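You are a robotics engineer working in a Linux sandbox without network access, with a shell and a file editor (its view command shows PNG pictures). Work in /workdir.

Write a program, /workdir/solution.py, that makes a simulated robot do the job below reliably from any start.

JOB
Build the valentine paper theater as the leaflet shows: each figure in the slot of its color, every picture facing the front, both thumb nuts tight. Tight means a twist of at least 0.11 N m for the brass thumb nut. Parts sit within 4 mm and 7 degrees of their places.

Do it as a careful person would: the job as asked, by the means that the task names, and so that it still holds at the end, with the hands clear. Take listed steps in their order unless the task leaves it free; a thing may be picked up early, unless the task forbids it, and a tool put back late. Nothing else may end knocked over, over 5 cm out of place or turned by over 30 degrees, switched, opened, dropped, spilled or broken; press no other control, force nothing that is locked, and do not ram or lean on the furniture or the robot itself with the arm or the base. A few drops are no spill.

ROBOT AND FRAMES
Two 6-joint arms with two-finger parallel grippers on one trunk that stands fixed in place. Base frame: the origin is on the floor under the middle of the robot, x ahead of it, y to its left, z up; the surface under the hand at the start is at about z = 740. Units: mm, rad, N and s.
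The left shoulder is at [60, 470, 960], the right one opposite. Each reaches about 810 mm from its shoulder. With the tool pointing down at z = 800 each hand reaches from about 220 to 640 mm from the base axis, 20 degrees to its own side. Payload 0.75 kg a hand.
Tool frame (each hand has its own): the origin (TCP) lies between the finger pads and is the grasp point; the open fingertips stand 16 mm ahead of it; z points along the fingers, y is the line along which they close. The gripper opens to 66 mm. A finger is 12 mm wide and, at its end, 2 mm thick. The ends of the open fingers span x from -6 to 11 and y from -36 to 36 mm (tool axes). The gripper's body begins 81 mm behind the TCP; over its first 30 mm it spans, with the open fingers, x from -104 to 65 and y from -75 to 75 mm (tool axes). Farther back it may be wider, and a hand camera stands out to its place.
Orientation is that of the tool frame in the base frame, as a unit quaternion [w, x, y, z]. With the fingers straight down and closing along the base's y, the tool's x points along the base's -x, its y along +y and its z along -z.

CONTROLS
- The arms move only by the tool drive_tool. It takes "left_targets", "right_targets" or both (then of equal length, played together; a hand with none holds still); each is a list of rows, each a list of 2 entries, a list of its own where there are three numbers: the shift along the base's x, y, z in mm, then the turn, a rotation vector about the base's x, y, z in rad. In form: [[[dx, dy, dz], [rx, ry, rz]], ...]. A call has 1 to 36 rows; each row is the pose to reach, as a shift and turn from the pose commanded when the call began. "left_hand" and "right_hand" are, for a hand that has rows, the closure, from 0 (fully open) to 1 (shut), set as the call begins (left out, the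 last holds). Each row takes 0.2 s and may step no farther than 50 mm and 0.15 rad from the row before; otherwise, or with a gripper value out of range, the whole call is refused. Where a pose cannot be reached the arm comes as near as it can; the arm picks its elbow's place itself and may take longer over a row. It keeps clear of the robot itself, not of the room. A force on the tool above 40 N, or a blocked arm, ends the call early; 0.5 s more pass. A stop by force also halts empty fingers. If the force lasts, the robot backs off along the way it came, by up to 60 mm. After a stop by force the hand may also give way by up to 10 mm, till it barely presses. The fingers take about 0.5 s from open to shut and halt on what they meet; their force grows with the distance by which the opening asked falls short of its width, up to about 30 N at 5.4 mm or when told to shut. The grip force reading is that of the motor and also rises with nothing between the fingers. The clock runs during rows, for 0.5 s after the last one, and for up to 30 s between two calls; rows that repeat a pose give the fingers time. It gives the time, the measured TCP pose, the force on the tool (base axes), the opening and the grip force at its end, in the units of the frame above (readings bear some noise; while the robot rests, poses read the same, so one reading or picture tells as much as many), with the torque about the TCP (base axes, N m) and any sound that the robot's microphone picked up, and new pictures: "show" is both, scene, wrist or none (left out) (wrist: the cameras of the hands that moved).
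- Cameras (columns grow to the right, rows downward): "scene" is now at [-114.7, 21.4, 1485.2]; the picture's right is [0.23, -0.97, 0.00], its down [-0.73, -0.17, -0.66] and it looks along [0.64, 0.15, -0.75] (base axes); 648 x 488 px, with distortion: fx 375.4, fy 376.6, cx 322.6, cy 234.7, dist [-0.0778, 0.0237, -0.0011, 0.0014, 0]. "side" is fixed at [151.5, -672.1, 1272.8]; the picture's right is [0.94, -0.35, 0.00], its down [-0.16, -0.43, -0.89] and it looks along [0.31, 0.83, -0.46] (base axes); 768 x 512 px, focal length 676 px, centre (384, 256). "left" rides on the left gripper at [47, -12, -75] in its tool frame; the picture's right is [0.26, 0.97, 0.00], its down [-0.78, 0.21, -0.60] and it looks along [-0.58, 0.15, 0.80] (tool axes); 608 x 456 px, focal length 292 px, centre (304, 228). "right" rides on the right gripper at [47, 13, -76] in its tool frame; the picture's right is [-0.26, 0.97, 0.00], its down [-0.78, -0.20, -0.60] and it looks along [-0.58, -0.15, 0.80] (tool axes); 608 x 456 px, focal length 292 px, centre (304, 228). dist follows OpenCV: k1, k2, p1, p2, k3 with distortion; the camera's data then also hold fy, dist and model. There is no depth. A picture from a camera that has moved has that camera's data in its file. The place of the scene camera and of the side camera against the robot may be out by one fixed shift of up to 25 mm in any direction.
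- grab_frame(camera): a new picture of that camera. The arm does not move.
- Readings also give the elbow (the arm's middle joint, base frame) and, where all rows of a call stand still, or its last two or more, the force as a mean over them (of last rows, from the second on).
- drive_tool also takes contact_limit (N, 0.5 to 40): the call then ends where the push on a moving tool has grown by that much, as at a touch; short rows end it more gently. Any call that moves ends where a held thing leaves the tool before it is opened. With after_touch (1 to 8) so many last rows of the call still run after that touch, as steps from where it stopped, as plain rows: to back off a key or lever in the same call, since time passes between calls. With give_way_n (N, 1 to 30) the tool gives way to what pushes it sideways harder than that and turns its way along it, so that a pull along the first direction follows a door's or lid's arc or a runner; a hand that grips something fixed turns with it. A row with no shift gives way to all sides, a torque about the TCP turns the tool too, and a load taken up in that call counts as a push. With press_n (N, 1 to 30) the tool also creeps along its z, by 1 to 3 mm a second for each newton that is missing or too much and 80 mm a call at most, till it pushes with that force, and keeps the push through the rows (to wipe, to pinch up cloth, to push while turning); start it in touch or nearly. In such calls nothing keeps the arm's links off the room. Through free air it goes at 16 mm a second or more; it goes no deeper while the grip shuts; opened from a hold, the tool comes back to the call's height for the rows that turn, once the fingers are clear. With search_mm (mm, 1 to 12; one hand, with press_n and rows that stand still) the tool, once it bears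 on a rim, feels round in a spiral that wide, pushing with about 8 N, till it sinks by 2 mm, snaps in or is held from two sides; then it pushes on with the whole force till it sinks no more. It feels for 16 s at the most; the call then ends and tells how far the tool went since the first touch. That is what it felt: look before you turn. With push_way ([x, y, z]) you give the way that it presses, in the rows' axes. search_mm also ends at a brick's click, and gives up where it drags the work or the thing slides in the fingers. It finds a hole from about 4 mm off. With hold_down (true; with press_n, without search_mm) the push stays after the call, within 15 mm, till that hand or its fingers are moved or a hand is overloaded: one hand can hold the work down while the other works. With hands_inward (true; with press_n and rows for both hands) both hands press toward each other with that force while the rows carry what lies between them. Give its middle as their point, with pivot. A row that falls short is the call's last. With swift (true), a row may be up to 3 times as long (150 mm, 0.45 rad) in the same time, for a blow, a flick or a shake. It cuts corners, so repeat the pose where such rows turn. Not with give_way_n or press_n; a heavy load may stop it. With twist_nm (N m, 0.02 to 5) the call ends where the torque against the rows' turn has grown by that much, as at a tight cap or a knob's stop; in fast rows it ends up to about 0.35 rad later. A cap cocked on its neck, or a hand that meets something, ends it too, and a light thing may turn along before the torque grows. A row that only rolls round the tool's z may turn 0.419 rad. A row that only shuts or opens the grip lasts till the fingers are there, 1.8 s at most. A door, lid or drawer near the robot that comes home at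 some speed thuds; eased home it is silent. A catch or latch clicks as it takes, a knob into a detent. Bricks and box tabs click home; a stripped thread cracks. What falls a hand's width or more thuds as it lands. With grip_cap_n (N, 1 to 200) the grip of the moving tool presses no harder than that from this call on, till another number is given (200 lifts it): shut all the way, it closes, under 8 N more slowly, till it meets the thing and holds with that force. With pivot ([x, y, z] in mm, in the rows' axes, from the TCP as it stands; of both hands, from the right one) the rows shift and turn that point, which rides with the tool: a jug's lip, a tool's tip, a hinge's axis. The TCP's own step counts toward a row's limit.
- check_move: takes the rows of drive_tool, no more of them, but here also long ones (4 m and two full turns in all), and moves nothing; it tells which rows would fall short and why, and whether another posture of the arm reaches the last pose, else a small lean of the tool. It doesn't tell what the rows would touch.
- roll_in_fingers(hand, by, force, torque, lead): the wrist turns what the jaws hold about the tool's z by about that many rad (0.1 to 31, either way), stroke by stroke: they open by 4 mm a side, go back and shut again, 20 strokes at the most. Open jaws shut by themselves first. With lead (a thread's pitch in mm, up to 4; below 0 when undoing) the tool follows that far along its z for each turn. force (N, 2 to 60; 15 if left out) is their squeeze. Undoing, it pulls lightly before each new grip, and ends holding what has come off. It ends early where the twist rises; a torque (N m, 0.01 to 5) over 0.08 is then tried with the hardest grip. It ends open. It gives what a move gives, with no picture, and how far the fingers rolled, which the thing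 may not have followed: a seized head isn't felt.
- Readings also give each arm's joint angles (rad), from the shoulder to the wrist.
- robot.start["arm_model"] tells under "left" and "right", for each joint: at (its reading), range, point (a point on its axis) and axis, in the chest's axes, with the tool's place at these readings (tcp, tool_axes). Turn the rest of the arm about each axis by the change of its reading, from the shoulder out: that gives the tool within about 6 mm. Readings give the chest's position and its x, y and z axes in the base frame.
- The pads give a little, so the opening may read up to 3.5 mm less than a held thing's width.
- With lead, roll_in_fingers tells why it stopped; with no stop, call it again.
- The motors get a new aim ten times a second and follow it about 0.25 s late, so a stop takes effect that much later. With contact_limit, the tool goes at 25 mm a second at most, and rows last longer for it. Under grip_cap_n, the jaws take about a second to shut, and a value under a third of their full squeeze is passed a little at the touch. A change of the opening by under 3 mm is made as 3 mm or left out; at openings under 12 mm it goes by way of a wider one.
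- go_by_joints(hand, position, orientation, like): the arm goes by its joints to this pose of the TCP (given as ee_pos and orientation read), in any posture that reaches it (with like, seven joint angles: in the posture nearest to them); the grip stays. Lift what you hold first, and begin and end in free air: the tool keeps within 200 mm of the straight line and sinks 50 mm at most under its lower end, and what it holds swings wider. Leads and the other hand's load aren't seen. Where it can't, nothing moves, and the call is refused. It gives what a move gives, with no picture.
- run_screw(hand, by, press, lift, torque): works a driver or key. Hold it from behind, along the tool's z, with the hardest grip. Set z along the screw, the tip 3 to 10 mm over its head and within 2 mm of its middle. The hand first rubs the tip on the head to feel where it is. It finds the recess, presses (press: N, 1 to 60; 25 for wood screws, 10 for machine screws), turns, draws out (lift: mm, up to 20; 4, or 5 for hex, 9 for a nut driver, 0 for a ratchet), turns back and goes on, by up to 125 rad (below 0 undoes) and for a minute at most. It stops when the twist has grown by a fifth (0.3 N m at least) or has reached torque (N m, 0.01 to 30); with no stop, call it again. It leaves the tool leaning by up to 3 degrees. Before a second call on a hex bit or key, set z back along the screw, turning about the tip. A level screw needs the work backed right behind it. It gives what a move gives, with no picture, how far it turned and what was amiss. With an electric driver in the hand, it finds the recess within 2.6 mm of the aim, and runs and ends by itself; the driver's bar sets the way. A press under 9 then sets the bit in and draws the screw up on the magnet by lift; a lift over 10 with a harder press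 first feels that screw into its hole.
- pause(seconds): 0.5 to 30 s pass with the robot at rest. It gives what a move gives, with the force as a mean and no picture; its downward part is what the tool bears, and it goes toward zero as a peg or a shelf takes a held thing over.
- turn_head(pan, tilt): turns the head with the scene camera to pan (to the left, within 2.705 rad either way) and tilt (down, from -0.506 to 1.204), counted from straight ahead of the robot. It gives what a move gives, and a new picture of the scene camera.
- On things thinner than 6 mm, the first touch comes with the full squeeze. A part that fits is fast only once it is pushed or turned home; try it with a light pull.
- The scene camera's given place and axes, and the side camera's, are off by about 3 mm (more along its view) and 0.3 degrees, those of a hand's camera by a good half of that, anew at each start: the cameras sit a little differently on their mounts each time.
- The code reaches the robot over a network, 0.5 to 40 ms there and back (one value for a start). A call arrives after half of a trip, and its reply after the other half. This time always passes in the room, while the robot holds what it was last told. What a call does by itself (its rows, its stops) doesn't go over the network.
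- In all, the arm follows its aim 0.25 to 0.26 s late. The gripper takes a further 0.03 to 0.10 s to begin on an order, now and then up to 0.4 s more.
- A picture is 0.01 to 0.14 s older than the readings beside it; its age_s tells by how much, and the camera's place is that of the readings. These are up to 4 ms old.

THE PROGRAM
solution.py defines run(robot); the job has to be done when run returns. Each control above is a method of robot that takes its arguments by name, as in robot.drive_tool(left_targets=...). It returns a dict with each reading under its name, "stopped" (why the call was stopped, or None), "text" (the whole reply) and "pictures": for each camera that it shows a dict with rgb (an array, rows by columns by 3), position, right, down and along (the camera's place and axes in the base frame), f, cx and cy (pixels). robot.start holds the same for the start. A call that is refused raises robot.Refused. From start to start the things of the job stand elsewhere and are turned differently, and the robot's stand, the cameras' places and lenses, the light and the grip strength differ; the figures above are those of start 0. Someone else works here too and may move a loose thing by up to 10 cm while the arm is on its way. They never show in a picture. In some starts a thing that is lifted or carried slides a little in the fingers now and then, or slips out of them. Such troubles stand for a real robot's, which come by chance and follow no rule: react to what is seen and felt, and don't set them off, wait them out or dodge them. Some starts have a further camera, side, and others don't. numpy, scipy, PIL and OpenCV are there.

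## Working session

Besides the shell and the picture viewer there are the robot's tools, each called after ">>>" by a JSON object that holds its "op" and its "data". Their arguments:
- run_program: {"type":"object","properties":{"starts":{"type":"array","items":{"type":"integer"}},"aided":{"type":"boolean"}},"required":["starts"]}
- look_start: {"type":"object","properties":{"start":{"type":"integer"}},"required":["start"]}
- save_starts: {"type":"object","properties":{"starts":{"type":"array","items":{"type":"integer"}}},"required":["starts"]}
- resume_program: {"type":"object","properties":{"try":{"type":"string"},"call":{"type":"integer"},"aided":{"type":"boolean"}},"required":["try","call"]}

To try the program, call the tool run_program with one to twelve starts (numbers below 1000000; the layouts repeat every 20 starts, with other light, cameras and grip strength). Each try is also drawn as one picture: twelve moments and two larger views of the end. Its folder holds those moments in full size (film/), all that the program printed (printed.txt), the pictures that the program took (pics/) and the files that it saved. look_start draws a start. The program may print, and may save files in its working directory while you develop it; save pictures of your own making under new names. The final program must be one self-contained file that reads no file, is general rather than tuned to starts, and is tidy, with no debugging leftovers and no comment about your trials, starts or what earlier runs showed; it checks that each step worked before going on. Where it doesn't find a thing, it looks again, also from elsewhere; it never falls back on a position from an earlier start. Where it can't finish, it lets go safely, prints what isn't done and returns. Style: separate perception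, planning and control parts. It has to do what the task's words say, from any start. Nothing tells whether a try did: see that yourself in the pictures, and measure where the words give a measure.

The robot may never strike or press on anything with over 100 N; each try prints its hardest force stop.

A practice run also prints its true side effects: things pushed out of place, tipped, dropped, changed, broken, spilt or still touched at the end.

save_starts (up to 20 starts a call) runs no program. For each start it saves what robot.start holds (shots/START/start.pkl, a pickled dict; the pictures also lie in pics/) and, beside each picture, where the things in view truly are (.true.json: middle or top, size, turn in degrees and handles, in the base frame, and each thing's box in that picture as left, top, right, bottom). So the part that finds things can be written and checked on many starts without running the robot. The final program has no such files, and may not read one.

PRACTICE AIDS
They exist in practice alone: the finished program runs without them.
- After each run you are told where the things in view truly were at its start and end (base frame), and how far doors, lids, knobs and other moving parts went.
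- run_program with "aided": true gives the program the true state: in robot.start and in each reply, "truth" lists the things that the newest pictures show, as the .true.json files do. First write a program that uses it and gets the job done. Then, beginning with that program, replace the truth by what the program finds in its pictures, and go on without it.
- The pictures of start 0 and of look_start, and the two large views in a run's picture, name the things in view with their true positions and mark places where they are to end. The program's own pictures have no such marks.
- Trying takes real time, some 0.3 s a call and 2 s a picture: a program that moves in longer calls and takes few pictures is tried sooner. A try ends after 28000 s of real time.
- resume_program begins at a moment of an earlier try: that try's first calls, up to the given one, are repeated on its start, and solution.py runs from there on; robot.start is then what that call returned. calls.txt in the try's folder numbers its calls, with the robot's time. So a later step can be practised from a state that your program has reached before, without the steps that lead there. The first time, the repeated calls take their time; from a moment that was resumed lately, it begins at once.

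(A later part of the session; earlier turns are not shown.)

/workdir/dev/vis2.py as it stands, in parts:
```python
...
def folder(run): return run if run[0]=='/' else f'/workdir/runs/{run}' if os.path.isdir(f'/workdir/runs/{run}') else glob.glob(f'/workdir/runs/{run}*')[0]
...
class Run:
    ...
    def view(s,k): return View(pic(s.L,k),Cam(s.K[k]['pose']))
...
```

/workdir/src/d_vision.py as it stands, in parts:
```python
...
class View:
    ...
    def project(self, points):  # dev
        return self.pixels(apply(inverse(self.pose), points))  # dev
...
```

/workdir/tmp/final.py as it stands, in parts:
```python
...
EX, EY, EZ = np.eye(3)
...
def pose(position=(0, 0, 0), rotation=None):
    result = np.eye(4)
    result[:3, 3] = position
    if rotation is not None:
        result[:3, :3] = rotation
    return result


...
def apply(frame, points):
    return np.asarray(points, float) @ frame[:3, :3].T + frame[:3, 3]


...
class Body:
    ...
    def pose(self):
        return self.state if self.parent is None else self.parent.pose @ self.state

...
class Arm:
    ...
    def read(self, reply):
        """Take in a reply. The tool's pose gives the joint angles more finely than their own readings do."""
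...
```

```bash
cd /workdir; cat src/i_jobs.py
```

```text
# ============================================================================
# Planning: the leaflet's steps, the grips for them, and where the stage stands
# ============================================================================

PAD = np.array([3.0, 0.0, 8.0])
APPROACH, HOVER = 40.0, 12.0

Grip = namedtuple("Grip", "arm tool cost sweep lying", defaults=[0.0, False])
Solid = namedtuple("Solid", "shape pose")


def grip_at(point, rotation):
    """The tool pose that has the middle of its pads at this point."""
    return pose(point, rotation) @ pose(-PAD)


def grip_over(point, rotation, floor):
    """The same, drawn back along the fingers until their tips end at this height."""
    tool = grip_at(point, rotation)
    lowest = apply(tool, [(-3, 0, 16.7), (8.6, 0, 16.7)])[:, 2].min()
    return tool @ pose(EZ * (floor - lowest) / rotation[2, 2])


def askew(tool, degrees):
    """The pose turned about its pads, out of the plane of what they hold."""
    return tool @ pose(PAD, turn(EX * degrees * DEG)) @ pose(-PAD)


def from_side(side, degrees):
    """Closing along x, leaning in from the arm's side."""
    return leaning(-side * np.pi / 2, degrees * DEG, -side * np.pi / 2)


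def from_front(degrees):
    """Closing along y, leaning away from the robot."""
    return leaning(0, degrees * DEG, 0)


def card_grips(arm, spots, flipped):
    """By its faces, at one of these spots: how far toward the arm, how high, and what that costs."""
    return [Grip(arm, grip_at((0, arm.side * offset, height), from_side(arm.side, tilt) @ turn(EZ * np.pi * flip)),
                 ((tilt - 30) / 25) ** 2 + cost + 0.2 * (flip != flipped))
            for tilt in (22, 30, 38, 42, 46, 54, 62, 70) for offset, height, cost in spots for flip in (0, 1)]


def wall_grips(arm):
    return [Grip(arm, inverse(wall_pose(arm.side, 0, 0, 0)) @ grip_at((-offset, 0, 108), from_front(tilt)),
                 ((tilt - 25) / 25) ** 2 + (offset / 40) ** 2) for tilt in range(15, 66, 10) for offset in (0, 20, 36)]


def roof_grips(arm):
    """By the ends of its block."""
    return [Grip(arm, grip_over((0, 0, 15), from_front(tilt), ROOF_PLATE + 1.5), ((tilt - 20) / 25) ** 2)
            for tilt in range(10, 61, 10)]


def nut_grips(arm):
    """A leaning hand turns the nut by sweeping round it, so far to either side."""
    return [Grip(arm, grip_over((0, 0, 8), leaning(bearing, tilt * DEG, bearing), 2.5),
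                 (tilt / 22) ** 2 + (tilt / 32) ** 6 + 25 / sweep, sweep * DEG)
            for bearing in -arm.side * np.arange(18, 80, 18) * DEG for tilt in range(0, 49, 8)
            for sweep in ((72, 54, 36) if tilt else (144,))]


def rim_grip(arm, angle, rolled):
    """By the rim of a nut that lies any way up, the fingers so many degrees off its axis."""
    rotation = from_front(angle) @ turn(EZ * np.pi * rolled)
    return Grip(arm, pose((0, 0, 3.5 if angle > 90 else 9.5), rotation) @ pose((-3, 0, -12)), 0.0, lying=True)


def lying_grip(arm, lean, back=False, rolled=False):
    """By the edges of the bush where it has fallen, the fingertips on the ground and leaning toward its foot."""
    rotation = from_front(90 - lean) @ turn(EZ * np.pi * rolled)
    tip = np.linspace((-1.5, 0, 16.7), (8.6, 0, 16.7), 11) @ rotation.T
    deepest = tip[:, 0].max()
    tool = pose((CARD - deepest, 0, BUSH_MIDDLE - tip[tip[:, 0] > deepest - 1.5, 2].mean()), rotation)
    return Grip(arm, turned(tool, EZ * np.pi * back, (0, 0, 0)), (lean / 45) ** 2, lying=True)


def bush_grips(arm):
    """In front of the red flat there is no room for a hand across the card, so it is taken by its edges."""
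    return [Grip(arm, pose((0, 0, 18.5), from_front(tilt)) @ pose((-3, 0, -11)), ((tilt - 50) / 15) ** 2)
            for tilt in (45, 50, 55, 60)] + [lying_grip(arm, lean) for lean in (33, 38)]


def stage_grips(arm, name, standing):
    """The stage is pulled by the front edge of a wall, or before that by the rim beside the wall's slot."""
    side = SIDES[name]
    if name + " wall" in standing:
        front = -43 if "red flat" in standing else -40
        return [Grip(arm, grip_at((front, side * WALL_APART, height), from_front(tilt)),
                     ((tilt - 50) / 25) ** 2 + height / 200)
                for tilt in (40, 50, 60) for height in (25, 45)]
    return [Grip(arm, grip_over((x, side * 80.1, -2), from_front(tilt), -6), ((tilt - 20) / 25) ** 2 + (x / 40) ** 2)
            for tilt in (10, 20, 30, 40, 48) for x in (2, -14)]


class Job:
    """One part, its seat on the stage, and the grips that can take it there.

    depth: how far it goes down from where it enters. widths: the fingers' opening round it, on it and when they let go.
    play: how far, in mm and degrees, it may sit off. turns: in how many turns about the vertical it looks the same.
    drop: how far over its seat it may be let go. thread: the part of the depth that it has to be screwed down.
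    """

    def __init__(self, stage, part, seat, depth, grips, widths, play, facing=EX, host=None, turns=1, drop=0, thread=0):
        self.part, self.seat, self.depth, self.grips, self.play, self.facing = part, seat, depth, grips, play, facing
        self.turns, self.drop, self.thread = turns, drop, thread
        self.open, self.shut, self.loose = widths
        self.base, self.seat_on_base = (host.part, inverse(host.seat) @ seat) if host else (stage, seat)
        self.stand, self.may_lie = part.pose, any(grip.lying for grip in grips)
        self.fits, self.picks = {}, {}

    def lies(self):
        return self.may_lie and self.part.pose[2, 2] < 0.9

    def seat_pose(self):
        return self.base.pose @ self.seat_on_base

    def doubt(self):
        """How far off the part may have come to rest. The grooves hide a flat's ends, and hold them."""
        return Doubt(self.part, (2, 0, 12) if self.drop else (2, 2, 4), 3)

    def sits(self):
        shift, angle = apart(self.seat_pose(), self.part.pose)
        return shift < 3 and angle < 5 * DEG

    def tools(self, grip):
        """The poses of the hand at the seat, on the stage."""
        angles = sorted({-grip.sweep, 0.0, grip.sweep}, key=abs)
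        return [self.seat @ pose(rotation=turn(EZ * angle)) @ grip.tool for angle in angles]


def leaflet(world):
    """The jobs in the leaflet's order."""
    arms, jobs = world.arms, {}
    card_play = (0.2, 0.2, 0.1), (0.3, 1.5, 0.5)

    def add(name, *details, **more):
        jobs[name] = Job(world.stage, world.parts[name], *details, **more)

    def beside(stand):
        return arms["left" if stand[1] > 0 else "right"]

    for name, (slot, _) in FIGURE_SLOTS.items():
        top = world.parts[name].shape.boxes[0, 1, 2]
        grips = card_grips(beside(CUT_OUTS[name][0]), [(0, top - 13, 0), (0, top - 5, 0.4)], False)
        add(name, pose((*slot, -TAB)), TAB, grips, (20, 1.8, 14), card_play)
    for name, side in SIDES.items():
        add(name + " wall", wall_pose(side, WALL_MIDDLE, WALL_APART, 0), WALL_TAB, wall_grips(arms[name]), (30, 11, 26),
            ((0.2, 0.2, 0.1), (0.15, 0.1, 0.2)), facing=EY)
    for name, (stand, groove, *_) in FLATS.items():
        spots = [(offset, FLAT_HEIGHT - 6, (offset / 60) ** 2) for offset in (0, 20, 40, 55)]
        grips = card_grips(beside(stand), spots, True)
        add(name, pose((WALL_MIDDLE + groove, 0, 0)), WALL_HEIGHT, grips, (22, 1.8, 12), ((0.3, 0.4, 0.3), 0.15),
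            facing=unit((1, np.sign(stand[1]), 0)), drop=30)
    add("roof", pose((WALL_MIDDLE, 0, WALL_HEIGHT)), STUD_HEIGHT, roof_grips(arms["left"]) + roof_grips(arms["right"]),
        (64, 43, 58), ((1, 1, 0.2), (0.1, 0.2, 0.7)), facing=unit((0, 1, 1)), turns=2)
    for name, side in SIDES.items():
        add(name + " nut", pose((WALL_MIDDLE, side * STUD_APART, WALL_HEIGHT + ROOF_PLATE)), STUD_HEIGHT - ROOF_PLATE,
            nut_grips(arms[name]), (42, 23, 38), ((0.2, 0.2, 0.5), 0), turns=20, thread=6)
    add("bush", pose((*BUSH_SLOT, -TAB)), TAB, bush_grips(arms["right"]), (66, 56.4, 64), card_play, facing=EY)
    add("heart", jobs["roof"].seat @ pose(EZ * (ROOF_HEIGHT - TAB)), TAB, card_grips(arms["left"], [(9, 46, 0)], True),
        (20, 1.8, 14), card_play, host=jobs["roof"])
    return list(jobs.values())


def cheapest(options, terms):
    """The least cost and its option; `terms` yields the parts of an option's cost, the quickest to work out first."""
    best = (np.inf, None)
    for option in options:
        total = 0.0
        for term in terms(option):
            total += term
            if total >= best[0]:
                break
        else:
            best = (total, option)
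    return best


def pinch_cost(clear):
    return max(0.0, 6 / (clear + 3) - 0.4) if clear > 0 else np.inf


def stretch_cost(spare):
    return max(0.0, 1 - spare / 30) if spare > 0 else np.inf


def approach_poses(tool):
    """The poses of a hand that takes a part: at it, on the way in, and lifted."""
    return tool, tool @ pose(-EZ * APPROACH / 2), tool @ pose(-EZ * APPROACH), shifted(tool, EZ * 25)


def spots(places):
    """Poses on the mat as points: x, y and the turn as an arc in mm."""
    return np.array([(*place[:2, 3], 100 * heading(place)) for place in places])


class Planner:
    DRAG_COST = 1.2
    ROOF_REST = pose((BATTEN[0] - 50, 0, BOARD_TOP))
    RIM = np.array([point for point in skin([(z, -58, 58, -86, 86) for z in (-10, 0)], 5)
                    if (abs(point[:2]) == (58, 86)).any()])

    def __init__(self, world):
        self.world, self.jobs = world, leaflet(world)
        places = [pose((x, y, STAGE_TOP), turn(EZ * yaw * DEG))
                  for yaw in range(-50, 51, 10) for y in range(-65, 66, 13) for x in range(-17, 44, 12)]
        self.places = [place for place in places if self.stands_free(place, [world.board])]
        self.roof = next(job for job in self.jobs if job.part.name == "roof")
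        self.table, self.theaters, self.stands = {}, {}, Solid(Shape(), world.board.pose)
        self.stands.shape.boxes = world.board.shape.boxes[1:]
        self.drags = np.array([self.drag_costs(place) for place in self.places]) * (1 - np.eye(len(self.places)))

    def drag_costs(self, stage):
        """The cost of pulling the stage from this pose to each of the places. Turning it strains the grip most."""
        away = spots(self.places) - spots([stage])
        return self.DRAG_COST + np.linalg.norm(away[:, :2], axis=1) / 300 + np.abs(away[:, 2]) / 90

    def forget(self):
        """Drop what was worked out for loose parts where they lay."""
        for job in self.jobs:
            if job.turns > 1 or job.may_lie:
                job.picks.clear()
                self.table.pop(job, None)

    def built(self, job, stage):
        """What stands on the stage before this job, as one solid."""
        if job not in self.theaters:
            self.theaters[job] = shape = Shape()
            earlier = self.jobs[:self.jobs.index(job)] if job else self.jobs
            corners = [apply(one.seat, box) for one in earlier for box in one.part.shape.boxes]
            shape.boxes = np.sort(corners + [np.zeros((2, 3))], axis=1)
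        return [Solid(self.theaters[job], stage), Solid(self.world.stage.shape, stage)]

    def waiting(self, job):
        """What stands round the stage while this job's part is in the hand."""
        later = self.jobs[self.jobs.index(job) + 1:] if job else []
        return [self.world.table, self.world.board] + [one.part for one in later if one.part not in self.world.unplaced]

    def fit(self, job, grip):
        """The cost of the hand's closeness to the theater, and how far over its seat the part has to be let go."""
        if id(grip) not in job.fits:
            stage = pose(STAGE_HOME)
            tools, theater = [stage @ tool for tool in job.tools(grip)], self.built(job, stage)
            clear = {drop: clearance(grip.arm, [shifted(tool, EZ * drop) for tool in tools], job.loose, theater)
                     for drop in ([3] if grip.lying else range(0, job.drop + 1, 5))}
            job.fits[id(grip)] = min((pinch_cost(clear[drop]) + drop / 20, drop) for drop in clear)
        return job.fits[id(grip)]

    def access_cost(self, job, grip, tool):
        """The cost of taking or leaving a part with the hand at this pose, whatever the stage's place."""
        poses = approach_poses(tool)
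        cost = stretch_cost(min(spare_reach(grip.arm, one) for one in poses))
        if not np.isfinite(cost):
            return cost
        clear = clearance(grip.arm, poses[:3], job.open, self.waiting(job), BOARD_TOP + 12)
        if grip.lying and clear > -1:
            clear = min(clear, clearance(grip.arm, poses[:2], job.open, [self.stands])) + 1
        return cost + pinch_cost(clear)

    def theater_cost(self, job, grip, tool, stage):
        """What the theater at this pose adds to that."""
        return pinch_cost(clearance(grip.arm, approach_poses(tool), job.open, self.built(job, stage)) - 3)

    def pick(self, job, grip, stage):
        """The cost of taking the part with this grip: which of its like turns is taken, and how askew."""
        def terms(option):
            like, skew = option
            yield (skew / 9) ** 2
            tool = job.part.pose @ pose(rotation=turn(EZ * like)) @ askew(grip.tool, skew)
            if (id(grip), option) not in job.picks:
                rolls = abs(grip.arm.joints_to_reach(tool)[[3, 5]]).sum()
                job.picks[id(grip), option] = self.access_cost(job, grip, tool) + (job.turns > 1) * rolls / 20
            yield job.picks[id(grip), option]
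            yield self.theater_cost(job, grip, tool, stage)

        if job.part.parent is not None:
            return 0.0, (0.0, 0)
        if grip.lying != job.lies():
            return np.inf, None
        likes = 2 * np.pi * np.arange(job.turns) / job.turns
        skews = sorted(range(-16, 17, 2), key=abs) if job.drop else [0]
        options = [(like, skew) for like in likes for skew in skews]
        if job.turns > 1:
            options.sort(key=lambda option: job.picks.get((id(grip), option), 0))
        return cheapest(options, terms)

    def choose(self, job, stage, margin=0.0):
        """The least cost of a job with the stage at this pose, and the grip for it."""
        def terms(grip):
            yield grip.cost
            tools = [stage @ tool for tool in job.tools(grip)]
            yield np.inf if min(wrist_spare(grip.arm, tool) for tool in tools) < margin else 0
            cost, drop = self.fit(job, grip)
            yield cost
            if grip.sweep and abs(grip.arm.joints_to_reach(tools[0])[5]) + grip.sweep > JOINT_HIGH[5] - 0.2:
                yield np.inf
            yield stretch_cost(min(spare_reach(grip.arm, shifted(tool, EZ * height))
                                   for tool in tools for height in (drop, job.depth + HOVER)) - margin)
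            yield self.pick(job, grip, stage)[0]
            tools = [shifted(tool, EZ * drop) for tool in tools]
            yield pinch_cost(clearance(grip.arm, tools, job.loose, self.waiting(job)) - margin / 2)

        return cheapest(sorted(job.grips, key=lambda grip: grip.cost), terms)

    def stands_free(self, stage, others, margin=5.5):
        return room(apply(stage, self.RIM), others, margin + 1) > margin

    def loose(self, job):
        """The parts that lie on the mat until this job is done."""
        return [one.part for one in self.jobs[self.jobs.index(job):]
                if one.turns > 1 and one.part.parent is None and one.part not in self.world.unplaced]

    def outlook(self, job, roof=None):
        """For this job and each later one, the least cost of all from there on with the stage at each of the places."""
        ahead, result = np.zeros(len(self.places)), [np.zeros(len(self.places))]
        for one in self.jobs[self.jobs.index(job):][::-1]:
            if one not in self.table:
                standing = [later.part for later in self.jobs[self.jobs.index(one):] if later.turns == 1]
                self.table[one] = np.array([self.choose(one, place, 4)[0] if self.stands_free(place, standing)
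                                            else np.inf for place in self.places])
            others = [roof if roof and part.shape is roof.shape else part for part in self.loose(one)]
            free = np.array([self.stands_free(place, others) for place in self.places])
            own = np.where(free, np.minimum(self.table[one], 30), 60)
            ahead = own + (ahead + self.drags).min(1)
            result.insert(0, ahead)
        return result

    def cost_of_staying(self, job, outlook):
        """The least cost of all from this job on, if it is done with the stage where it is."""
        so_far, least, drags = 0.0, np.inf, self.drag_costs(self.world.stage.pose)
        for one, later in zip(self.jobs[self.jobs.index(job):], outlook[1:]):
            so_far += self.choose(one, self.world.stage.pose)[0]
            least = min(least, so_far + (later + drags).min())
            if so_far > least:
                break
        return min(least, so_far)

    def round_stage(self, job):
        """What stands round the stage before this job."""
        return self.waiting(job)[1:] + ([job.part] if job and job.part.parent is None else [])

    def ways(self, job, goals):
        """For each goal to which the stage can slide before this job: the poses at which its way there bends."""
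        around = self.round_stage(job)
        nodes = [self.world.stage.pose] + goals + [place for place in self.places if self.stands_free(place, around)]
        points, lengths = spots(nodes), np.zeros((len(nodes),) * 2)
        for a, b in cKDTree(points).query_pairs(23):
            clear = room(apply(between(nodes[a], nodes[b], 0.5), self.RIM), around, 12) + 4 * (a == 0)
            lengths[a, b] = (clear > 2) * (np.linalg.norm(points[a] - points[b]) + 0.1) * (1 + 12 / max(clear, 2))
        before = dijkstra(lengths, directed=False, indices=0, return_predecessors=True)[1]
        for node in range(1, len(goals) + 1):
            way = [node]
            while way[0] > 0:
                way.insert(0, before[way[0]])
            if way[0] == 0:
                yield self.straightened([nodes[k] for k in way], around)

    def straightened(self, way, around):
        if len(way) < 3:
            return way

        def is_wide(start, end):
            gone = [(stage, min(distance(stage, start), distance(stage, end))) for stage in along([start, end])[2:]]
            return all(self.stands_free(stage, around, min(11, 3 + far / 6)) for stage, far in gone)

        end = next((k for k in range(len(way) - 1, 1, -1) if is_wide(way[0], way[k])), 1)
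        return way[:1] + self.straightened(way[end:], around)

    def pull(self, job, way):
        """The least cost of pulling the stage along a way before this job, and the grip for it."""
        path = along(way)

        def terms(grip):
            yield grip.cost
            yield stretch_cost(min(spare_reach(grip.arm, stage @ grip.tool) for stage in path))
            yield pinch_cost(room(hand_points(grip.arm, grip.tool, 22), self.built(job, pose())[:1], 3) + 5)
            yield pinch_cost(clearance(grip.arm, [stage @ grip.tool for stage in path], 22, self.round_stage(job)) - 2)

        standing = [one.part.name for one in (self.jobs[:self.jobs.index(job)] if job else self.jobs)]
        return cheapest([grip for arm in self.world.arms.values() for name in SIDES
                         for grip in stage_grips(arm, name, standing)], terms)

    def first_pull(self, job, goals):
        """A grip, and as much of the way to the first goal within reach as that grip can go."""
        for way in self.ways(job, goals):
            for end in range(len(way) - 1, 0, -1):
                for place in along(way[end - 1:end + 1], 18)[:0:-1]:
                    cost, grip = self.pull(job, way[:end] + [place])
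                    if cost < 4:
                        return grip, way[1:end] + [place]
        return None

    def better_place(self, job):
        """The pull that should come before this job, if any."""
        if self.choose(job, self.world.stage.pose)[0] < 1 and not self.table:
            return None
        outlook = self.outlook(job)
        staying, moving = self.cost_of_staying(job, outlook), outlook[0] + self.drag_costs(self.world.stage.pose)
        goals = [self.places[k] for k in np.argsort(moving)[:20]
                 if moving[k] < staying and np.isfinite(self.table[job][k])]
        return self.first_pull(job, goals) if goals else None

    def roof_is_in_the_way(self, job):
        roof = self.world.parts["roof"]
        if roof not in self.loose(job) or not self.table or np.linalg.norm((roof.pose - self.ROOF_REST)[:2, 3]) < 5:
            return False
        once_moved = self.outlook(job, Solid(roof.shape, self.ROOF_REST))[0].min()
        return once_moved + self.DRAG_COST < self.outlook(job)[0].min()


class Rescue:
    """Plans for a part that has fallen. A move is a grip, a pose to let go at, and the like turn that is taken."""

    def __init__(self, planner, job):
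        self.planner, self.job, self.stage = planner, job, planner.world.stage.pose
        self.arms, self.place = list(planner.world.arms.values()), job.part.pose
        self.around = [planner.stands] + planner.built(job, self.stage) + planner.waiting(job)[2:]
        free = [spot for spot in product(range(-125, 0, 20), range(-300, 301, 20), [BOARD_TOP])
                if room(np.array([spot]), self.around, 50) > job.shut / 2 + 11.5]
        free.sort(key=lambda spot: np.linalg.norm(spot - self.place[:3, 3]))
        self.frames = [pose(spot, turn(EZ * yaw * DEG)) for spot in free[::2][:40] for yaw in range(0, 360, 30)]

    def cost(self, grip, place):
        tool = place @ grip.tool
        cost = self.planner.access_cost(self.job, grip, tool)
        return cost + self.planner.theater_cost(self.job, grip, tool, self.stage) if np.isfinite(cost) else cost

    def drag(self):
        """An arm, its pose with the fingertips on the part, and a shift away from what that lies against."""
        middle, outline = middle_of(self.job.part), load_points(self.job.part, self.place)
        outline[:, 2] = BOARD_TOP + 2
        shift = max(lift(circle((0, 0), 56, 16), 2, 0), key=lambda one: np.sum(
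            [room(outline + one * part, self.around, 15) for part in (0.2, 0.6, 1)]) - max(0, -130 - (middle + one)[0]))

        def terms(option):
            arm, tool = option
            tools = [tool, shifted(tool, shift), tool @ pose(-EZ * APPROACH)]
            yield (1 + tool[2, 2]) * 3 + stretch_cost(min(spare_reach(arm, one) for one in tools))
            yield pinch_cost(clearance(arm, tools, 10, self.around) + 2)

        options = [(arm, pose(middle, leaning(bearing * DEG, tilt * DEG, bearing * DEG)) @ pose((-3, 0, -16.7)))
                   for arm in self.arms for bearing in range(-90, 91, 30) for tilt in (5, 20, 35)]
        best = cheapest(options, terms)[1]
        if best is None:
            raise Trouble("no hand can get at the " + self.job.part.name)
        return (*best, shift)


class BushRescue(Rescue):
    """The bush has to lie picture up, and so that it can be taken to its slot."""

    def __init__(self, planner, job):
        super().__init__(planner, job)
        self.back, self.level = self.place[2, 0] > 0, abs(self.place[2, 1]) < 0.2

    def onward_cost(self, place, back=False):
        """The cost of taking it at this place with a leaning hand, which can then stand it up."""
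        grips = [lying_grip(arm, 45, True) for arm in self.arms] if back else self.job.grips
        return min(self.cost(grip, place) for grip in grips if grip.lying)

    def is_done(self):
        return self.level and not self.back and self.onward_cost(self.place) < 1.5

    def best_move(self, back, tilts, worst=np.inf):
        """The cheapest grip and a pose to let go at, such that it comes to lie on this face; or None."""
        bush = self.job.part
        grips = [lying_grip(arm, lean, self.back, rolled)
                 for arm in self.arms for lean in range(-45, 46, 15) for rolled in (False, True)]
        taking = [(grip.cost + self.cost(grip, self.place), grip, tilt) for grip in grips for tilt in tilts
                  if (lying(bush, pose(), back, EY * tilt) @ grip.tool)[2, 2] < -0.4]
        landing = [min(worst, 2 * self.onward_cost(lying(bush, frame, back), back)) for frame in self.frames]
        options = [(first + then + np.linalg.norm((frame - self.place)[:2, 3]) / 500 + height / 30,
                    grip, shifted(frame, EZ * height), tilt)
                   for first, grip, tilt in taking if first < 3 for then, frame in zip(landing, self.frames)
                   for height in ((3, 12) if tilt else (0,))]

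        def terms(option):
            cost, grip, frame, tilt = option
            yield cost
            yield self.cost(grip, lying(bush, frame, back, EY * tilt))

        best = cheapest(sorted(options, key=lambda option: option[0]), terms)[1]
        return best and (best[1], lying(bush, best[2], back, EY * best[3]), 0.0)

    def next_move(self):
        """To let it go on edge so that it falls on its back, or to lay it where a leaning hand can take it."""
        turning = self.level and self.back and self.best_move(False, (-75, 75), 2)
        return turning or self.level and self.best_move(self.back, (0,))


class NutRescue(Rescue):
    """A nut has to lie level and collar down where its hand can take it. It is turned over by quarter turns."""

    LIKES, LEAN = np.arange(20) * 18 * DEG, 42

    def cost(self, grip, place):
        tool = place @ grip.tool
        if tool[2, 2] > -0.5 or room(hand_points(grip.arm, tool, self.job.open), [self.planner.world.board], 0) < -1.5:
            return np.inf
        return super().cost(grip, place)

    def grips(self, *angles):
        return [rim_grip(arm, angle, rolled) for arm in self.arms for angle in angles for rolled in (False, True)]

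    def is_done(self):
        return self.place[2, 2] > 0.99 and any(self.planner.pick(self.job, grip, self.stage)[0] < 1.5
                                               for grip in self.job.grips)

    def best_move(self, angles, tilt, onward):
        """The cheapest move by fingers at one of these angles, after which it rests at this tilt for an onward grip."""
        nut, options = self.job.part, []
        for angle in angles:
            for grip in self.grips(angle):
                first, like = min((self.cost(grip, self.place @ pose(rotation=turn(EZ * like))), like)
                                  for like in self.LIKES)
                lean = max(tilt, angle - self.LEAN)
                options += [(first + (lean - tilt) / 100 + np.linalg.norm((frame - self.place)[:2, 3]) / 500,
                             grip, frame, lean, like) for frame in self.frames if first < 3]

        def terms(option):
            cost, grip, frame, lean, _ = option
            yield cost
            yield self.cost(grip, tipped(nut, frame, lean))
            yield min(self.cost(one, tipped(nut, frame, tilt)) for one in onward)

        best = cheapest(sorted(options, key=lambda option: option[0]), terms)[1]
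        return best and (best[1], tipped(nut, best[2], best[3]), best[4])

    def next_move(self):
        """Let go at a tilt of under 50 degrees, it falls onto its collar."""
        return (self.best_move((0, 25, 48, 62, 76, 90), 0, self.job.grips[:1])
                or self.best_move((110, 133, 138), 90, self.grips(62, 90))
                or self.best_move((160, 180), 180, self.grips(135)))
```

```bash
cd /workdir; cat dev/e_nut.py; cat dev/fallen.py; cat dev/vis2.py | head -80; for s in 340 341 342 344 348 350; do echo == $s; grep -E "RESCUE|MOVE|TROUBLE|EXP|put down" runs/031_start$s/out.txt | cut -c1-200; done
```

```text
def experiment(robot):
    crew = Crew(robot); P = crew.planner; w = crew.world
    rng = np.random.default_rng(int(abs(robot.start['left_ee_pos'][0]) * 10 + robot.start['pictures']['scene']['rgb'].sum() % 1000))
    P.better_place = lambda job: None
    crew.persist(crew.survey)
    if rng.uniform() < 0.33:
        # dips beside the slot, with and without the run-up
        job = P.jobs[0]
        for job in [j for j in P.jobs[:4] if np.isfinite(P.choose(j, w.stage.pose)[0])][:2]:
            try:
                crew.take_up(job); h = crew.handling; h.bring(); hand = h.hand
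                hand.glide(h.tool_for(job.depth + 5), pace=4, free=True); h.measure(); h.offset -= 0.6 * (h.error() - EZ * (job.depth + 5))
                base = np.array([7.0, 0]); hand.glide(h.tool_for(job.depth + 5, base), pace=3); hand.glide(h.tool_for(job.depth - 3.5, base), pace=3); way = hand.way
                modes = [0] * 7 + [1] * 7
                for mode in modes if rng.uniform() < 0.5 else modes[::-1]:
                    aside = base + rng.normal(size=2) * 0.5
                    up = h.way_up(aside, way) if mode else [shifted(hand.aim, EZ * (job.depth + 9 - h.error()[2])), h.tool_for(job.depth + 4, aside)]
                    t = REC.time; hand.glide(*up, h.tool_for(job.depth - 3.5, aside), pace=3)
                    say('DIP', mode, h.error()[:2] - aside, h.error()[2] - job.depth, hand.way, REC.time - t)
                    h.offset[:2] -= 0.5 * (h.error()[:2] - aside)
                say('STUCK', h.is_stuck())
                h.insert(); h.let_go()
            except Trouble as t: say('TROUBLE', t); return
        return
    name = 'left nut' if rng.uniform() < 0.5 else 'right nut'
    job = next(j for j in P.jobs if j.part.name == name); P.jobs.remove(job); P.jobs.insert(0, job)
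    look = Crew.look_for_fallen
    def logged(self, *a):
        if REC.time > 400: raise SystemError('time')
        r = look(self, *a); say('LOOKED', r, six(job.part.pose), 'tilt', np.arccos(job.part.pose[2, 2]) / DEG); return r
    Crew.look_for_fallen = logged
    def drop(tilt):
        plan = NutRescue(P, job); opts = []
        for grip in plan.grips(0 if tilt < 60 else 46):
            if grip.arm.name != name.split()[0]: continue
            c, like = min((plan.cost(grip, plan.place @ pose(rotation=turn(EZ * l))), l) for l in plan.LIKES)
            if c < 2: opts += [(c + hgt / 60 + np.linalg.norm((f - plan.place)[:2, 3]) / 300, grip, like, tipped(job.part, shifted(f, EZ * hgt), tilt)) for f in plan.frames[:240] for hgt in ((120,) if tilt < 60 else (40, 60, 80, 110))]
        def terms(o):
            yield o[0]; yield Rescue.cost(plan, o[1], o[3])
        best = cheapest(sorted(opts, key=lambda o: o[0]), terms)[1]
        if best is None: return say('no drop')
        h = crew.handling = Handling(crew, job, best[1]); h.take(best[2]); say('DROP', tilt, best[3][:3, 3])
        h.hand.travel(best[3] @ inverse(job.part.state)); h.hand.open_to(50); w.lose(job.part); h.hand.back_off(); crew.regroup()
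    def right():
        w.lose(job.part); crew.rescue(job); say('RIGHTED', six(job.part.pose))
    try:
        for tilt in (rng.uniform(112, 122), rng.choice([45, 100, 115])):
            if REC.time > 290: break
            try: drop(tilt)
            except Trouble as t: say('TROUBLE', t); crew.regroup()
            crew.persist(right); print('RIGHTED')
    except Trouble: print('GAVE UP')
    except SystemError: print('TIME')
exec(open('/workdir/dev/vis2.py').read())
cases=eval(sys.argv[1]); tiles=[]
for run,k0,n in cases:
    R=Run(run); w=R.w
    for k in [k for k in sorted(R.K) if k>=k0][:n]:
        P=R.K[k]['bodies']; w.unplaced=set(w.parts.values())
        for name,p in P.items():
            if name!='bush': R.B[name].put(None,p,0,0); w.unplaced.discard(R.B[name])
        cam=Body(w.belief,'cam',None,R.K[k]['pose'],None,3,0.5); v=View(pic(R.L,k),cam); part=w.parts['bush']
        C=[]; say=lambda *a: C.append(a) if 'candidate' in a[0] else None; t0=time.time()
        w.find_fallen(v,part,pose((-70,-155,752))); C.sort(key=lambda c:-c[3])
        T=[x for x in R.L[k][2].get('truth',[]) if 'bush' in x['name']]; b=[x for x in R.L[0][2]['truth'] if 'stage' in x['name'] or 'board' in x['name']]
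        b=np.array(b[0]['centre'][:2])-((41,0) if 'stage' in b[0]['name'] else (0,0))
        print(run,k,list(R.L[k][2]['pictures'])[0],'found' if part not in w.unplaced else 'no',apply(part.pose,EZ*16.2).round(),round(np.arccos(part.pose[2,2])/DEG),round(part.pose[2,0],2),'|',[(np.array(x['centre'])-(*b,0),x['tilt']) for x in T],np.round([c[3] for c in C[:4]],2),round(time.time()-t0,1))
        if len(sys.argv)>2:
            v.pose=cam.pose; E=Edges(v,Drawing(v,w.drawn()),[part,w.board]); E.search(3); ag=(E.strength*np.exp(-0.5*(E.offset/0.8)**2)).sum(1)*3
            c=np.clip(v.project(apply(part.pose,EZ*16)).astype(int),60,[v.width-60,v.height-60]); tiles.append(overlay(v,E,ag,4,(c[0]-60,c[1]-60,c[0]+60,c[1]+60),flip=False))
if tiles: cv2.imwrite('tmp/o.png',np.hstack(tiles)[:,:,::-1])
import sys,pickle,os,glob,time,json
sys.path.insert(0,'/workdir/dev')
from vis import *
exec(load_src())
np.set_printoptions(precision=2,suppress=True,linewidth=200)
QUIET=True
def say(*a):
    if not QUIET: print(*[round(float(x), 2) if isinstance(x, (float, np.floating)) else x for x in a])
def six(p):
    d = as_six(p); return np.r_[d[:3], d[3:] / DEG].round(1)
def keep(*a): pass
def folder(run): return run if run[0]=='/' else f'/workdir/runs/{run}' if os.path.isdir(f'/workdir/runs/{run}') else glob.glob(f'/workdir/runs/{run}*')[0]
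def stream(path):
    out=[]; f=open(path,'rb')
    try:
        while 1: out.append(pickle.load(f))
    except (EOFError,pickle.UnpicklingError): return out
def load_log(run):
    d=folder(run); return stream(d+'/log.stream') if os.path.exists(d+'/log.stream') else pickle.load(open(d+'/log.pkl','rb'))
def pic(L,k):
    p=dict(list(L[k][2]['pictures'].values())[0]); p['rgb']=cv2.imdecode(p['rgb'],cv2.IMREAD_UNCHANGED); return p
class Cam:
    def __init__(s,p): s.pose=p
class Run:
    def __init__(s,run,views=None):
        s.L=load_log(run); d=folder(run); s.K=dict(stream(views or d+'/views.stream')) if os.path.exists(d+'/views.stream') else pickle.load(open(d+'/views.pkl','rb'))
        st=dict(s.L[0][2]); s.w=World(st); s.B={b.name:b for b in s.w.belief.members if isinstance(b,Body)}
    def view(s,k): return View(pic(s.L,k),Cam(s.K[k]['pose']))
    def shown(s,k,scale=1,at=None,half=80,only=None,dots=True):
        """picture k with the believed outlines; at: body name or world point to crop round"""
        v=s.view(k); P=s.K[k]['bodies']; D=[]
        for n,p in P.items(): b=s.B[n]; b.parent=None; b.state=p; D.append(b)
        E=Edges(v,Drawing(v,D),[b for b in D[1:] if only is None or b.name in only]); E.search(3)
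        ag=(E.strength*np.exp(-0.5*(E.offset/0.8)**2)).sum(1)*3
        if not dots: E.pixel=E.pixel[:0]
        crop=None
        if at is not None:
            c=v.project(P[at][:3,3] if isinstance(at,str) else np.array(at,float)); c=np.clip(c,half,np.array([v.width,v.height])-half).astype(int); crop=(c[0]-half,c[1]-half,c[0]+half,c[1]+half)
        return overlay(v,E,ag,scale,crop,flip='scene' not in s.L[k][2]['pictures'])
== 340
37 RESCUE [-106.28  144.89  753.99] top [-0.  0. -1.] back 0.0
37 MOVE ('left', 'lean', np.float64(42.999999999999936), array([-70.2 , -23.  , 760.56]), array([ 0.87,  0.5 , -0.02]))
40 TROUBLE the left nut is not where it was seen
47 RESCUE [-76.18 216.25 754.05] top [ 0. -0. -1.] back -0.0
47 MOVE ('left', 'lean', np.float64(69.99999999999982), array([-125.,  160.,  760.]), array([ 0.,  0., -1.]))
70   put down [-121.7  156.4  760.2 -173.8  -46.5   -0. ]
72 RESCUE [-122.52  157.51  753.98] top [-0.  0.  1.] back 0.0
91 RESCUE [-123.65  160.84  754.04] top [ 0.  0. -1.] back -0.0
91 MOVE ('left', 'lean', np.float64(47.99999999999993), array([-50.97, -20.  , 761.54]), array([ 0.99,  0.  , -0.1 ]))
112   put down [-51.6 -18.4 760.6  -0.4  89.7   1.9]
116 RESCUE [-44.99 -14.95 760.35] top [1.   0.01 0.  ] back -1.0
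116 MOVE ('left', 'lean', np.float64(-1.2722218725854067e-14), array([-49.46, -40.  , 755.17]), array([0.74, 0.  , 0.67]))
135   put down [-50.4 -39.7 756.2  -0.   48.   -0.1]
138 RESCUE [-49.97 -39.84 753.99] top [-0. -0.  1.] back 0.0
== 341
41 RESCUE [-91.18 282.9  754.08] top [-0.  0.  1.] back 0.0
43 RESCUE [-91.42 282.89 754.08] top [-0. -0.  1.] back 0.0
== 342
41 RESCUE [-140.25  205.18  754.05] top [-0.  0.  1.] back 0.0
41 MOVE ('left', 'lean', np.float64(-90.0), array([-45., -20., 748.]), array([0., 0., 1.]))
58   put down [-45.9 -18.7 748.1   0.1  -0.  180. ]
62 RESCUE [-45.91 -18.82 754.01] top [-0. -0.  1.] back 0.0
82 RESCUE [-62.28 -13.76 754.01] top [-0. -0. -1.] back 0.0
82 MOVE ('right', 'lean', np.float64(89.99999704244134), array([ -45., -100.,  760.]), array([ 0.,  0., -1.]))
103   put down [ -45.4 -102.7  760.1  156.    89.8    0. ]
107 RESCUE [ -45.47 -102.82  754.07] top [ 0.  0. -1.] back -0.0
107 MOVE ('right', 'lean', np.float64(47.99999999999993), array([ -47.98, -105.17,  761.54]), array([ 0.5 ,  0.86, -0.1 ]))
127   put down [ -51.  -103.6  760.   -49.7   85.9   44.8]
131 RESCUE [-48.02 -98.33 760.32] top [0.51 0.86 0.  ] back -1.0
131 MOVE ('right', 'lean', np.float64(-1.2722218725854067e-14), array([-49.46, -40.  , 755.17]), array([0.74, 0.  , 0.67]))
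153   put down [-54.8 -40.1 756.7   3.5  57.9  -0.8]
157 RESCUE [-51.57 -40.14 754.01] top [-0. -0.  1.] back 0.0
== 344
40 RESCUE [-109.13  161.03  754.04] top [-0. -0.  1.] back 0.0
40 MOVE ('left', 'lean', np.float64(-65.0), array([-65., -80., 748.]), array([0., 0., 1.]))
57   put down [-64.  -80.3 748.   -0.   -0.  -90.1]
60 RESCUE [-63.86 -80.54 754.02] top [-0. -0.  1.] back 0.0
80 RESCUE [-77.08 -75.89 754.  ] top [-0. -0. -1.] back 0.0
80 MOVE ('left', 'lean', np.float64(47.99999999999993), array([-70.17,  22.98, 761.54]), array([ 0.86, -0.5 , -0.1 ]))
99   put down [-70.3  23.8 760.4  24.3  87.6 -23.3]
103 RESCUE [-64.94  20.95 760.34] top [ 0.87 -0.5   0.  ] back -1.0
103 MOVE ('right', 'lean', np.float64(-14.00000000000001), array([-107.91,  -98.32,  752.42]), array([ 0.48, -0.28,  0.83]))
127   put down [-104.3  -95.   749.5    7.3   33.4  -28.4]
129 RESCUE [-109.93  -97.48  754.08] top [-0. -0.  1.] back 0.0
== 348
42 RESCUE [-193.39  184.17  746.  ] top [-0.  0. -1.] back 0.0
42 MOVE ('right', 'lean', np.float64(47.99999999999993), array([-127.98, -194.83,  761.54]), array([ 0.5 , -0.86, -0.1 ]))
66   put down [-131.6 -195.   760.    47.1   80.6  -46.8]
70 RESCUE [-127.14 -199.73  760.35] top [ 0.5  -0.86  0.  ] back -1.0
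70 MOVE ('right', 'lean', np.float64(-1.2722218725854067e-14), array([-49.46,  60.  , 755.17]), array([0.74, 0.  , 0.67]))
90   put down [-55.2  60.6 758.4   4.7  64.7  -3.5]
94 RESCUE [-50.97  60.22 754.05] top [-0.  0.  1.] back 0.0
96 RESCUE [-50.88  60.27 754.05] top [-0.  0.  1.] back 0.0
== 350
42 RESCUE [-130.82  172.91  753.96] top [-0. -0.  1.] back 0.0
62 RESCUE [-120.69  183.3   754.03] top [ 0.  0. -1.] back -0.0
62 MOVE ('left', 'lean', np.float64(42.999999999999936), array([-128.  ,  194.8 ,  760.56]), array([ 0.5 ,  0.87, -0.02]))
81   put down [-131.5  196.6  759.1  -47.2   81.6   46.4]
83 RESCUE [-129.15  201.5   760.32] top [0.48 0.87 0.  ] back -1.0
83 MOVE ('left', 'lean', np.float64(-1.2722218725854067e-14), array([-128.86,  137.77,  755.17]), array([0.64, 0.37, 0.67]))
102   put down [-124.7  141.6  745.4  -14.1   48.7   28.7]
104 RESCUE [-129.7   138.44  754.05] top [-0.  0.  1.] back 0.0
```

```bash
cd /workdir; export OMP_NUM_THREADS=1 OPENBLAS_NUM_THREADS=1; cat > dev/nutcheck.py <<'E'
exec(open('/workdir/dev/vis2.py').read())
import re
for s in (340,341,342,343,344,347,348,349,350):
    R=Run('031_start%d'%s); L=R.L
    b=[x for x in L[0][2]['truth'] if 'stage' in x['name'] or 'board' in x['name']]
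    for line in open(folder('031_start%d'%s)+'/out.txt'):
        if 'LOOKED' in line:
            k=int(line.split()[0]); kk=max(j for j in range(k+1) if L[j][2].get('pictures'))
            T=[(x['name'][:22],np.round(x['centre']),x.get('tilt')) for x in L[kk][2].get('truth',[]) if 'nut' in x['name']]
            print(s,line.strip()[:90],'|',T)
E
python3 dev/nutcheck.py
```

```text
340 37 LOOKED True [-106.3  144.9  760.     0.  -180.    -0. ] tilt 179.96 | [('brass thumb nut', array([354., 218., 754.]), 180), ('brass thumb nut', array([ 336., -102.,  754.]), 0)]
340 47 LOOKED True [-76.2 216.2 760.1  -0.  180.   -0. ] tilt 179.97 | [('brass thumb nut', array([384., 289., 754.]), 180), ('brass thumb nut', array([ 336., -102.,  754.]), 0)]
340 72 LOOKED True [-122.5  157.5  748.    -0.    -0.1    0. ] tilt 0.06 | [('brass thumb nut', array([339., 230., 754.]), 180), ('brass thumb nut', array([ 336., -102.,  754.]), 0)]
340 91 LOOKED True [-123.7  160.8  760.     0.   180.     0. ] tilt 179.96 | [('brass thumb nut', array([336., 234., 754.]), 180), ('brass thumb nut', array([ 336., -102.,  754.]), 0)]
340 116 LOOKED True [-51.  -15.  760.3  -0.5  90.    0.5] tilt 89.97 | [('brass thumb nut', array([415.,  55., 760.]), 90), ('brass thumb nut', array([ 336., -102.,  754.]), 0)]
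340 138 LOOKED True [-50.  -39.8 748.    0.   -0.   -0. ] tilt 0.02 | [('brass thumb nut', array([410.,  33., 754.]), 0), ('brass thumb nut', array([ 336., -102.,  754.]), 0)]
341 41 LOOKED True [-91.2 282.9 748.1  -0.   -0.2   0. ] tilt 0.17 | [('brass thumb nut', array([369., 306., 754.]), 0), ('brass thumb nut', array([ 330., -112.,  754.]), 0)]
341 43 LOOKED True [-91.4 282.9 748.1   0.   -0.2   0. ] tilt 0.17 | [('brass thumb nut', array([369., 306., 754.]), 0), ('brass thumb nut', array([ 330., -112.,  754.]), 0)]
342 41 LOOKED True [-140.2  205.2  748.1   -0.    -0.1   -0. ] tilt 0.09 | [('brass thumb nut', array([270., 228., 754.]), 0), ('brass thumb nut', array([ 284., -121.,  754.]), 180)]
342 62 LOOKED True [-45.9 -18.8 748.    0.   -0.   -0. ] tilt 0.02 | [('brass thumb nut', array([364.,   4., 754.]), 0), ('brass thumb nut', array([ 284., -121.,  754.]), 180)]
342 82 LOOKED True [ -62.3  -13.8  760.    -0.  -180.     0. ] tilt 179.97 | [('brass thumb nut', array([348.,   9., 754.]), 180), ('brass thumb nut', array([ 284., -121.,  754.]), 180)]
342 107 LOOKED True [ -45.5 -102.8  760.1    0.   179.9    0.1] tilt 179.93 | [('brass thumb nut', array([364., -80., 754.]), 180), ('brass thumb nut', array([ 284., -121.,  754.]), 180)]
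342 131 LOOKED True [ -51.1 -103.5  760.3  -46.    81.1   46.1] tilt 89.91 | [('brass thumb nut', array([362., -75., 760.]), 90), ('brass thumb nut', array([ 284., -121.,  754.]), 180)]
342 157 LOOKED True [-51.6 -40.1 748.    0.   -0.    0. ] tilt 0.05 | [('brass thumb nut', array([358., -17., 754.]), 0), ('brass thumb nut', array([ 284., -121.,  754.]), 180)]
343 27 LOOKED True [-130.   135.2  748.1   -0.1   -0.2    0. ] tilt 0.2 | [('brass thumb nut', array([330., 208., 754.]), 0), ('brass thumb nut', array([367.,  -9., 754.]), 0)]
343 29 LOOKED True [-130.1  135.1  748.    -0.1   -0.    -0. ] tilt 0.07 | [('brass thumb nut', array([330., 208., 754.]), 0), ('brass thumb nut', array([367.,  -9., 754.]), 0)]
344 40 LOOKED True [-109.1  161.   748.     0.    -0.     0. ] tilt 0.05 | [('brass thumb nut', array([351., 184., 754.]), 0), ('brass thumb nut', array([ 334., -141.,  754.]), 180)]
344 60 LOOKED True [-63.9 -80.5 748.    0.   -0.   -0. ] tilt 0.06 | [('brass thumb nut', array([396., -57., 754.]), 0), ('brass thumb nut', array([ 334., -141.,  754.]), 180)]
344 80 LOOKED True [ -77.1  -75.9  760.     0.  -180.     0.1] tilt 179.96 | [('brass thumb nut', array([383., -53., 754.]), 180), ('brass thumb nut', array([ 334., -141.,  754.]), 180)]
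344 103 LOOKED True [-70.2  23.9 760.3  23.2  87.7 -23.3] tilt 89.93 | [('brass thumb nut', array([395.,  44., 760.]), 90), ('brass thumb nut', array([ 334., -141.,  754.]), 180)]
344 129 LOOKED True [-109.9  -97.5  748.1    0.1   -0.1    0. ] tilt 0.13 | [('brass thumb nut', array([350., -74., 754.]), 0), ('brass thumb nut', array([ 334., -141.,  754.]), 180)]
347 38 LOOKED True [-130.   135.3  748.1   -0.1   -0.1    0. ] tilt 0.13 | [('brass thumb nut', array([330., 108., 754.]), 0), ('brass thumb nut', array([ 331., -182.,  754.]), 180)]
347 40 LOOKED True [-129.9  135.4  748.    -0.1   -0.1    0. ] tilt 0.13 | [('brass thumb nut', array([330., 108., 754.]), 0), ('brass thumb nut', array([ 331., -182.,  754.]), 180)]
348 42 LOOKED True [-193.4  184.2  752.     0.  -180.    -0.1] tilt 179.94 | []
348 70 LOOKED True [-130.2 -194.5  760.3   46.5   81.   -46.6] tilt 89.97 | [('brass thumb nut', array([ 332., -227.,  760.]), 90), ('brass thumb nut', array([ 330., -162.,  754.]), 0)]
348 94 LOOKED True [-51.   60.2 748.1  -0.1  -0.1  -0. ] tilt 0.1 | [('brass thumb nut', array([409.,  33., 754.]), 0), ('brass thumb nut', array([ 330., -162.,  754.]), 0)]
348 96 LOOKED True [-50.9  60.3 748.   -0.1  -0.1   0. ] tilt 0.09 | [('brass thumb nut', array([409.,  33., 754.]), 0), ('brass thumb nut', array([ 330., -162.,  754.]), 0)]
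349 37 LOOKED True [-130.   135.2  748.    -0.1   -0.     0. ] tilt 0.07 | [('brass thumb nut', array([330., 208., 754.]), 0), ('brass thumb nut', array([337., -72., 754.]), 180)]
349 39 LOOKED True [-129.9  135.2  748.    -0.    -0.     0. ] tilt 0.05 | [('brass thumb nut', array([330., 208., 754.]), 0), ('brass thumb nut', array([337., -72., 754.]), 180)]
350 42 LOOKED True [-130.8  172.9  748.     0.    -0.     0. ] tilt 0.02 | [('brass thumb nut', array([381., 196., 754.]), 180), ('brass thumb nut', array([ 377., -159.,  754.]), 0)]
350 62 LOOKED True [-120.7  183.3  760.     0.   180.     0. ] tilt 179.98 | [('brass thumb nut', array([389., 206., 754.]), 180), ('brass thumb nut', array([ 377., -159.,  754.]), 0)]
350 83 LOOKED True [-132.1  196.2  760.3  -47.5   80.5   47.6] tilt 89.88 | [('brass thumb nut', array([381., 225., 760.]), 90), ('brass thumb nut', array([ 377., -159.,  754.]), 0)]
350 104 LOOKED True [-129.7  138.4  748.    -0.1   -0.1   -0. ] tilt 0.11 | [('brass thumb nut', array([380., 161., 754.]), 0), ('brass thumb nut', array([ 377., -159.,  754.]), 0)]
```

```bash
cd /workdir; export OMP_NUM_THREADS=1 OPENBLAS_NUM_THREADS=1; cat > dev/nutpics.py <<'E'
exec(open('/workdir/dev/vis2.py').read())
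cases=[(340,37),(340,47),(340,72),(340,91),(350,42),(350,62),(342,82),(344,80),(350,104),(340,138),(341,41),(342,41)]
T=[]
for s,k in cases:
    R=Run('031_start%d'%s); kk=max(j for j in R.K if j<=k)
    nm='left nut' if s in (340,341,350) else 'right nut'
    v=R.view(kk); P=R.K[kk]['bodies']; p=P[nm]
    c=v.project(apply(p,EZ*6)).astype(int); d=v.pose[:3,3]-p[:3,3]
    print(s,k,kk,d.round(),np.degrees(np.arctan2(np.hypot(*d[:2]),d[2])).round())
    im=v.rgb[c[1]-40:c[1]+40,c[0]-40:c[0]+40]; T.append(cv2.resize(im,None,fx=4,fy=4,interpolation=cv2.INTER_CUBIC))
cv2.imwrite('tmp/o.png',np.vstack([np.hstack(T[i:i+4]) for i in (0,4,8)])[:,:,::-1])
E
python3 dev/nutpics.py; grep -n "def nut_shape" -A16 src/c_kit.py; grep -n "def viewpoints" -A40 src/h_plan.py; grep -B0 -E "^(72|42) +candidate" runs/031_start340/out.txt | sort -k6 -n -r | head -8;  grep -E "^(42) +candidate" runs/031_start350/out.txt | sort -k6 -n -r | head -8
```

```text
340 37 37 [-73. -46. 138.] 32.0
340 47 47 [-45.  70. 139.] 31.0
340 72 72 [-73.  39. 152.] 29.0
340 91 91 [-71. -45. 140.] 31.0
350 42 42 [-80. -24. 150.] 29.0
350 62 62 [-73. -46. 139.] 32.0
342 82 82 [ -1. -86. 139.] 32.0
344 80 80 [-26. -81. 139.] 31.0
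350 104 104 [-64.  44. 152.] 27.0
340 138 138 [ -49. -104.  125.] 43.0
341 41 41 [-82.  18. 150.] 29.0
342 41 41 [-81.  18. 152.] 29.0
162:def nut_shape():
163-    """Its origin is the middle of its lower face."""
164-    shape = Shape(shiny=True)
165-    shape.prism(circle((0, 0), NUT_WIDTH, 20), 2, NUT_COLLAR, NUT_HEIGHT, (150, 110, 40), None, BRASS, smooth=True)
166-    shape.prism(circle((0, 0), 14, 12), 2, 0, NUT_COLLAR, (120, 88, 32), smooth=True)
167-    hole = circle((0, 0), 6.6, 12)
168-    return shape.paint(hole, NUT_HEIGHT, (60, 45, 25)).paint(hole, 0, (60, 45, 25), facing=-1).finish()
169-
170-
171-def finger_shape(side):
172-    """The end of one finger with the jaws shut, in the tool frame."""
173-    tip = np.array([(-1.53, 0, 16.73), (8.63, 0, 16.73), (8.28, 2.17, 16.73), (-3.01, 2.17, 16.73)])
174-    base = np.array([(-15.23, 3.71, -22), (-0.3, 3.71, -22), (16.18, 18.67, -22), (-15.23, 18.67, -22)])
175-    tip, base = ((corners * (1, side, 1))[::side] for corners in (tip, base))
176-    shape = Shape().face(tip, (30, 30, 30))
177-    for k in range(4):
178-        n = (k + 1) % 4
151:def viewpoints(world, arm, target, normal, busy, screen):
152-    """Poses, clear of the busy points, from which this arm's camera sees the target past the screen, best first."""
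153-    in_the_way, screen = cKDTree(busy), cKDTree(screen)
154-    tools = [looking_at(arm, target, -arm.side * bearing * DEG, tilt * DEG, how_far)
155-             for bearing in range(-15, 106, 15) for tilt in (-5, 10, 25, 40, 50)
156-             for how_far in (160, 190, 220, 260, 310)]
157-
158-    def merit(tool):
159-        sight = (tool @ arm.camera.state)[:3, 3] - target
160-        return (0.3 + abs(unit(sight) @ normal)) / np.linalg.norm(sight)
161-
162-    for tool in sorted(tools, key=merit, reverse=True):
163-        if spare_reach(arm, tool) > 5 and deck_spare(arm, tool) > 20:
164-            points = arm_points(arm, tool, 66)
165-            sight = np.linspace((tool @ arm.camera.state)[:3, 3], target, 60)[:-4]
166-            if (screen.query(sight)[0].min() > 7 and room(sight[:-10], world.drawn(), 5) > 0
167-                    and room(points, world.drawn(), 25) > 20 and in_the_way.query(points)[0].min() > world.arm_gap):
168-                yield tool
169-
170-
72    candidate left nut 0.6 1.33 [-122.5  157.5  748.    -0.    -0.1    0. ]
72    candidate left nut 0.6 1.3 [-121.2  156.8  760.     0.   179.9   -0.1]
72    candidate left nut 0.5 1.22 [-123.7  157.7  749.8   -0.9    1.1   -0.5]
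72    candidate left nut 0.5 1.22 [-123.5  157.6  749.9   -1.1    1.3   89.8]
72    candidate left nut 0.5 1.22 [-123.4  158.5  750.     2.4    1.4  -89.5]
72    candidate left nut 0.5 1.22 [-123.   158.4  749.9    2.9    3.2 -178.9]
72    candidate left nut 0.5 1.2 [-123.   157.7  764.1 -127.3 -127.1   -0. ]
72    candidate left nut 0.5 1.2 [-123.   157.7  764.  -126.7  126.4    1.4]
42    candidate left nut 0.6 1.33 [-130.8  172.9  748.     0.    -0.     0. ]
42    candidate left nut 0.6 1.31 [-129.2  173.4  760.    -0.   179.9    0. ]
42    candidate left nut 0.5 1.23 [-131.6  172.4  749.9   -0.4    1.3  179.7]
42    candidate left nut 0.5 1.22 [-131.8  171.9  749.9   -2.6    2.5   89.5]
42    candidate left nut 0.5 1.21 [-132.1  173.   749.9    0.6    2.7  -89.9]
42    candidate left nut 0.5 1.21 [-131.3  172.7  764.1  127.2 -127.1   -1.2]
42    candidate left nut 0.5 1.2 [-131.4  172.7  764.3   -0.9 -179.4    0. ]
42    candidate left nut 0.5 1.19 [-131.2  172.7  763.9 -127.4 -127.2    1.5]
```

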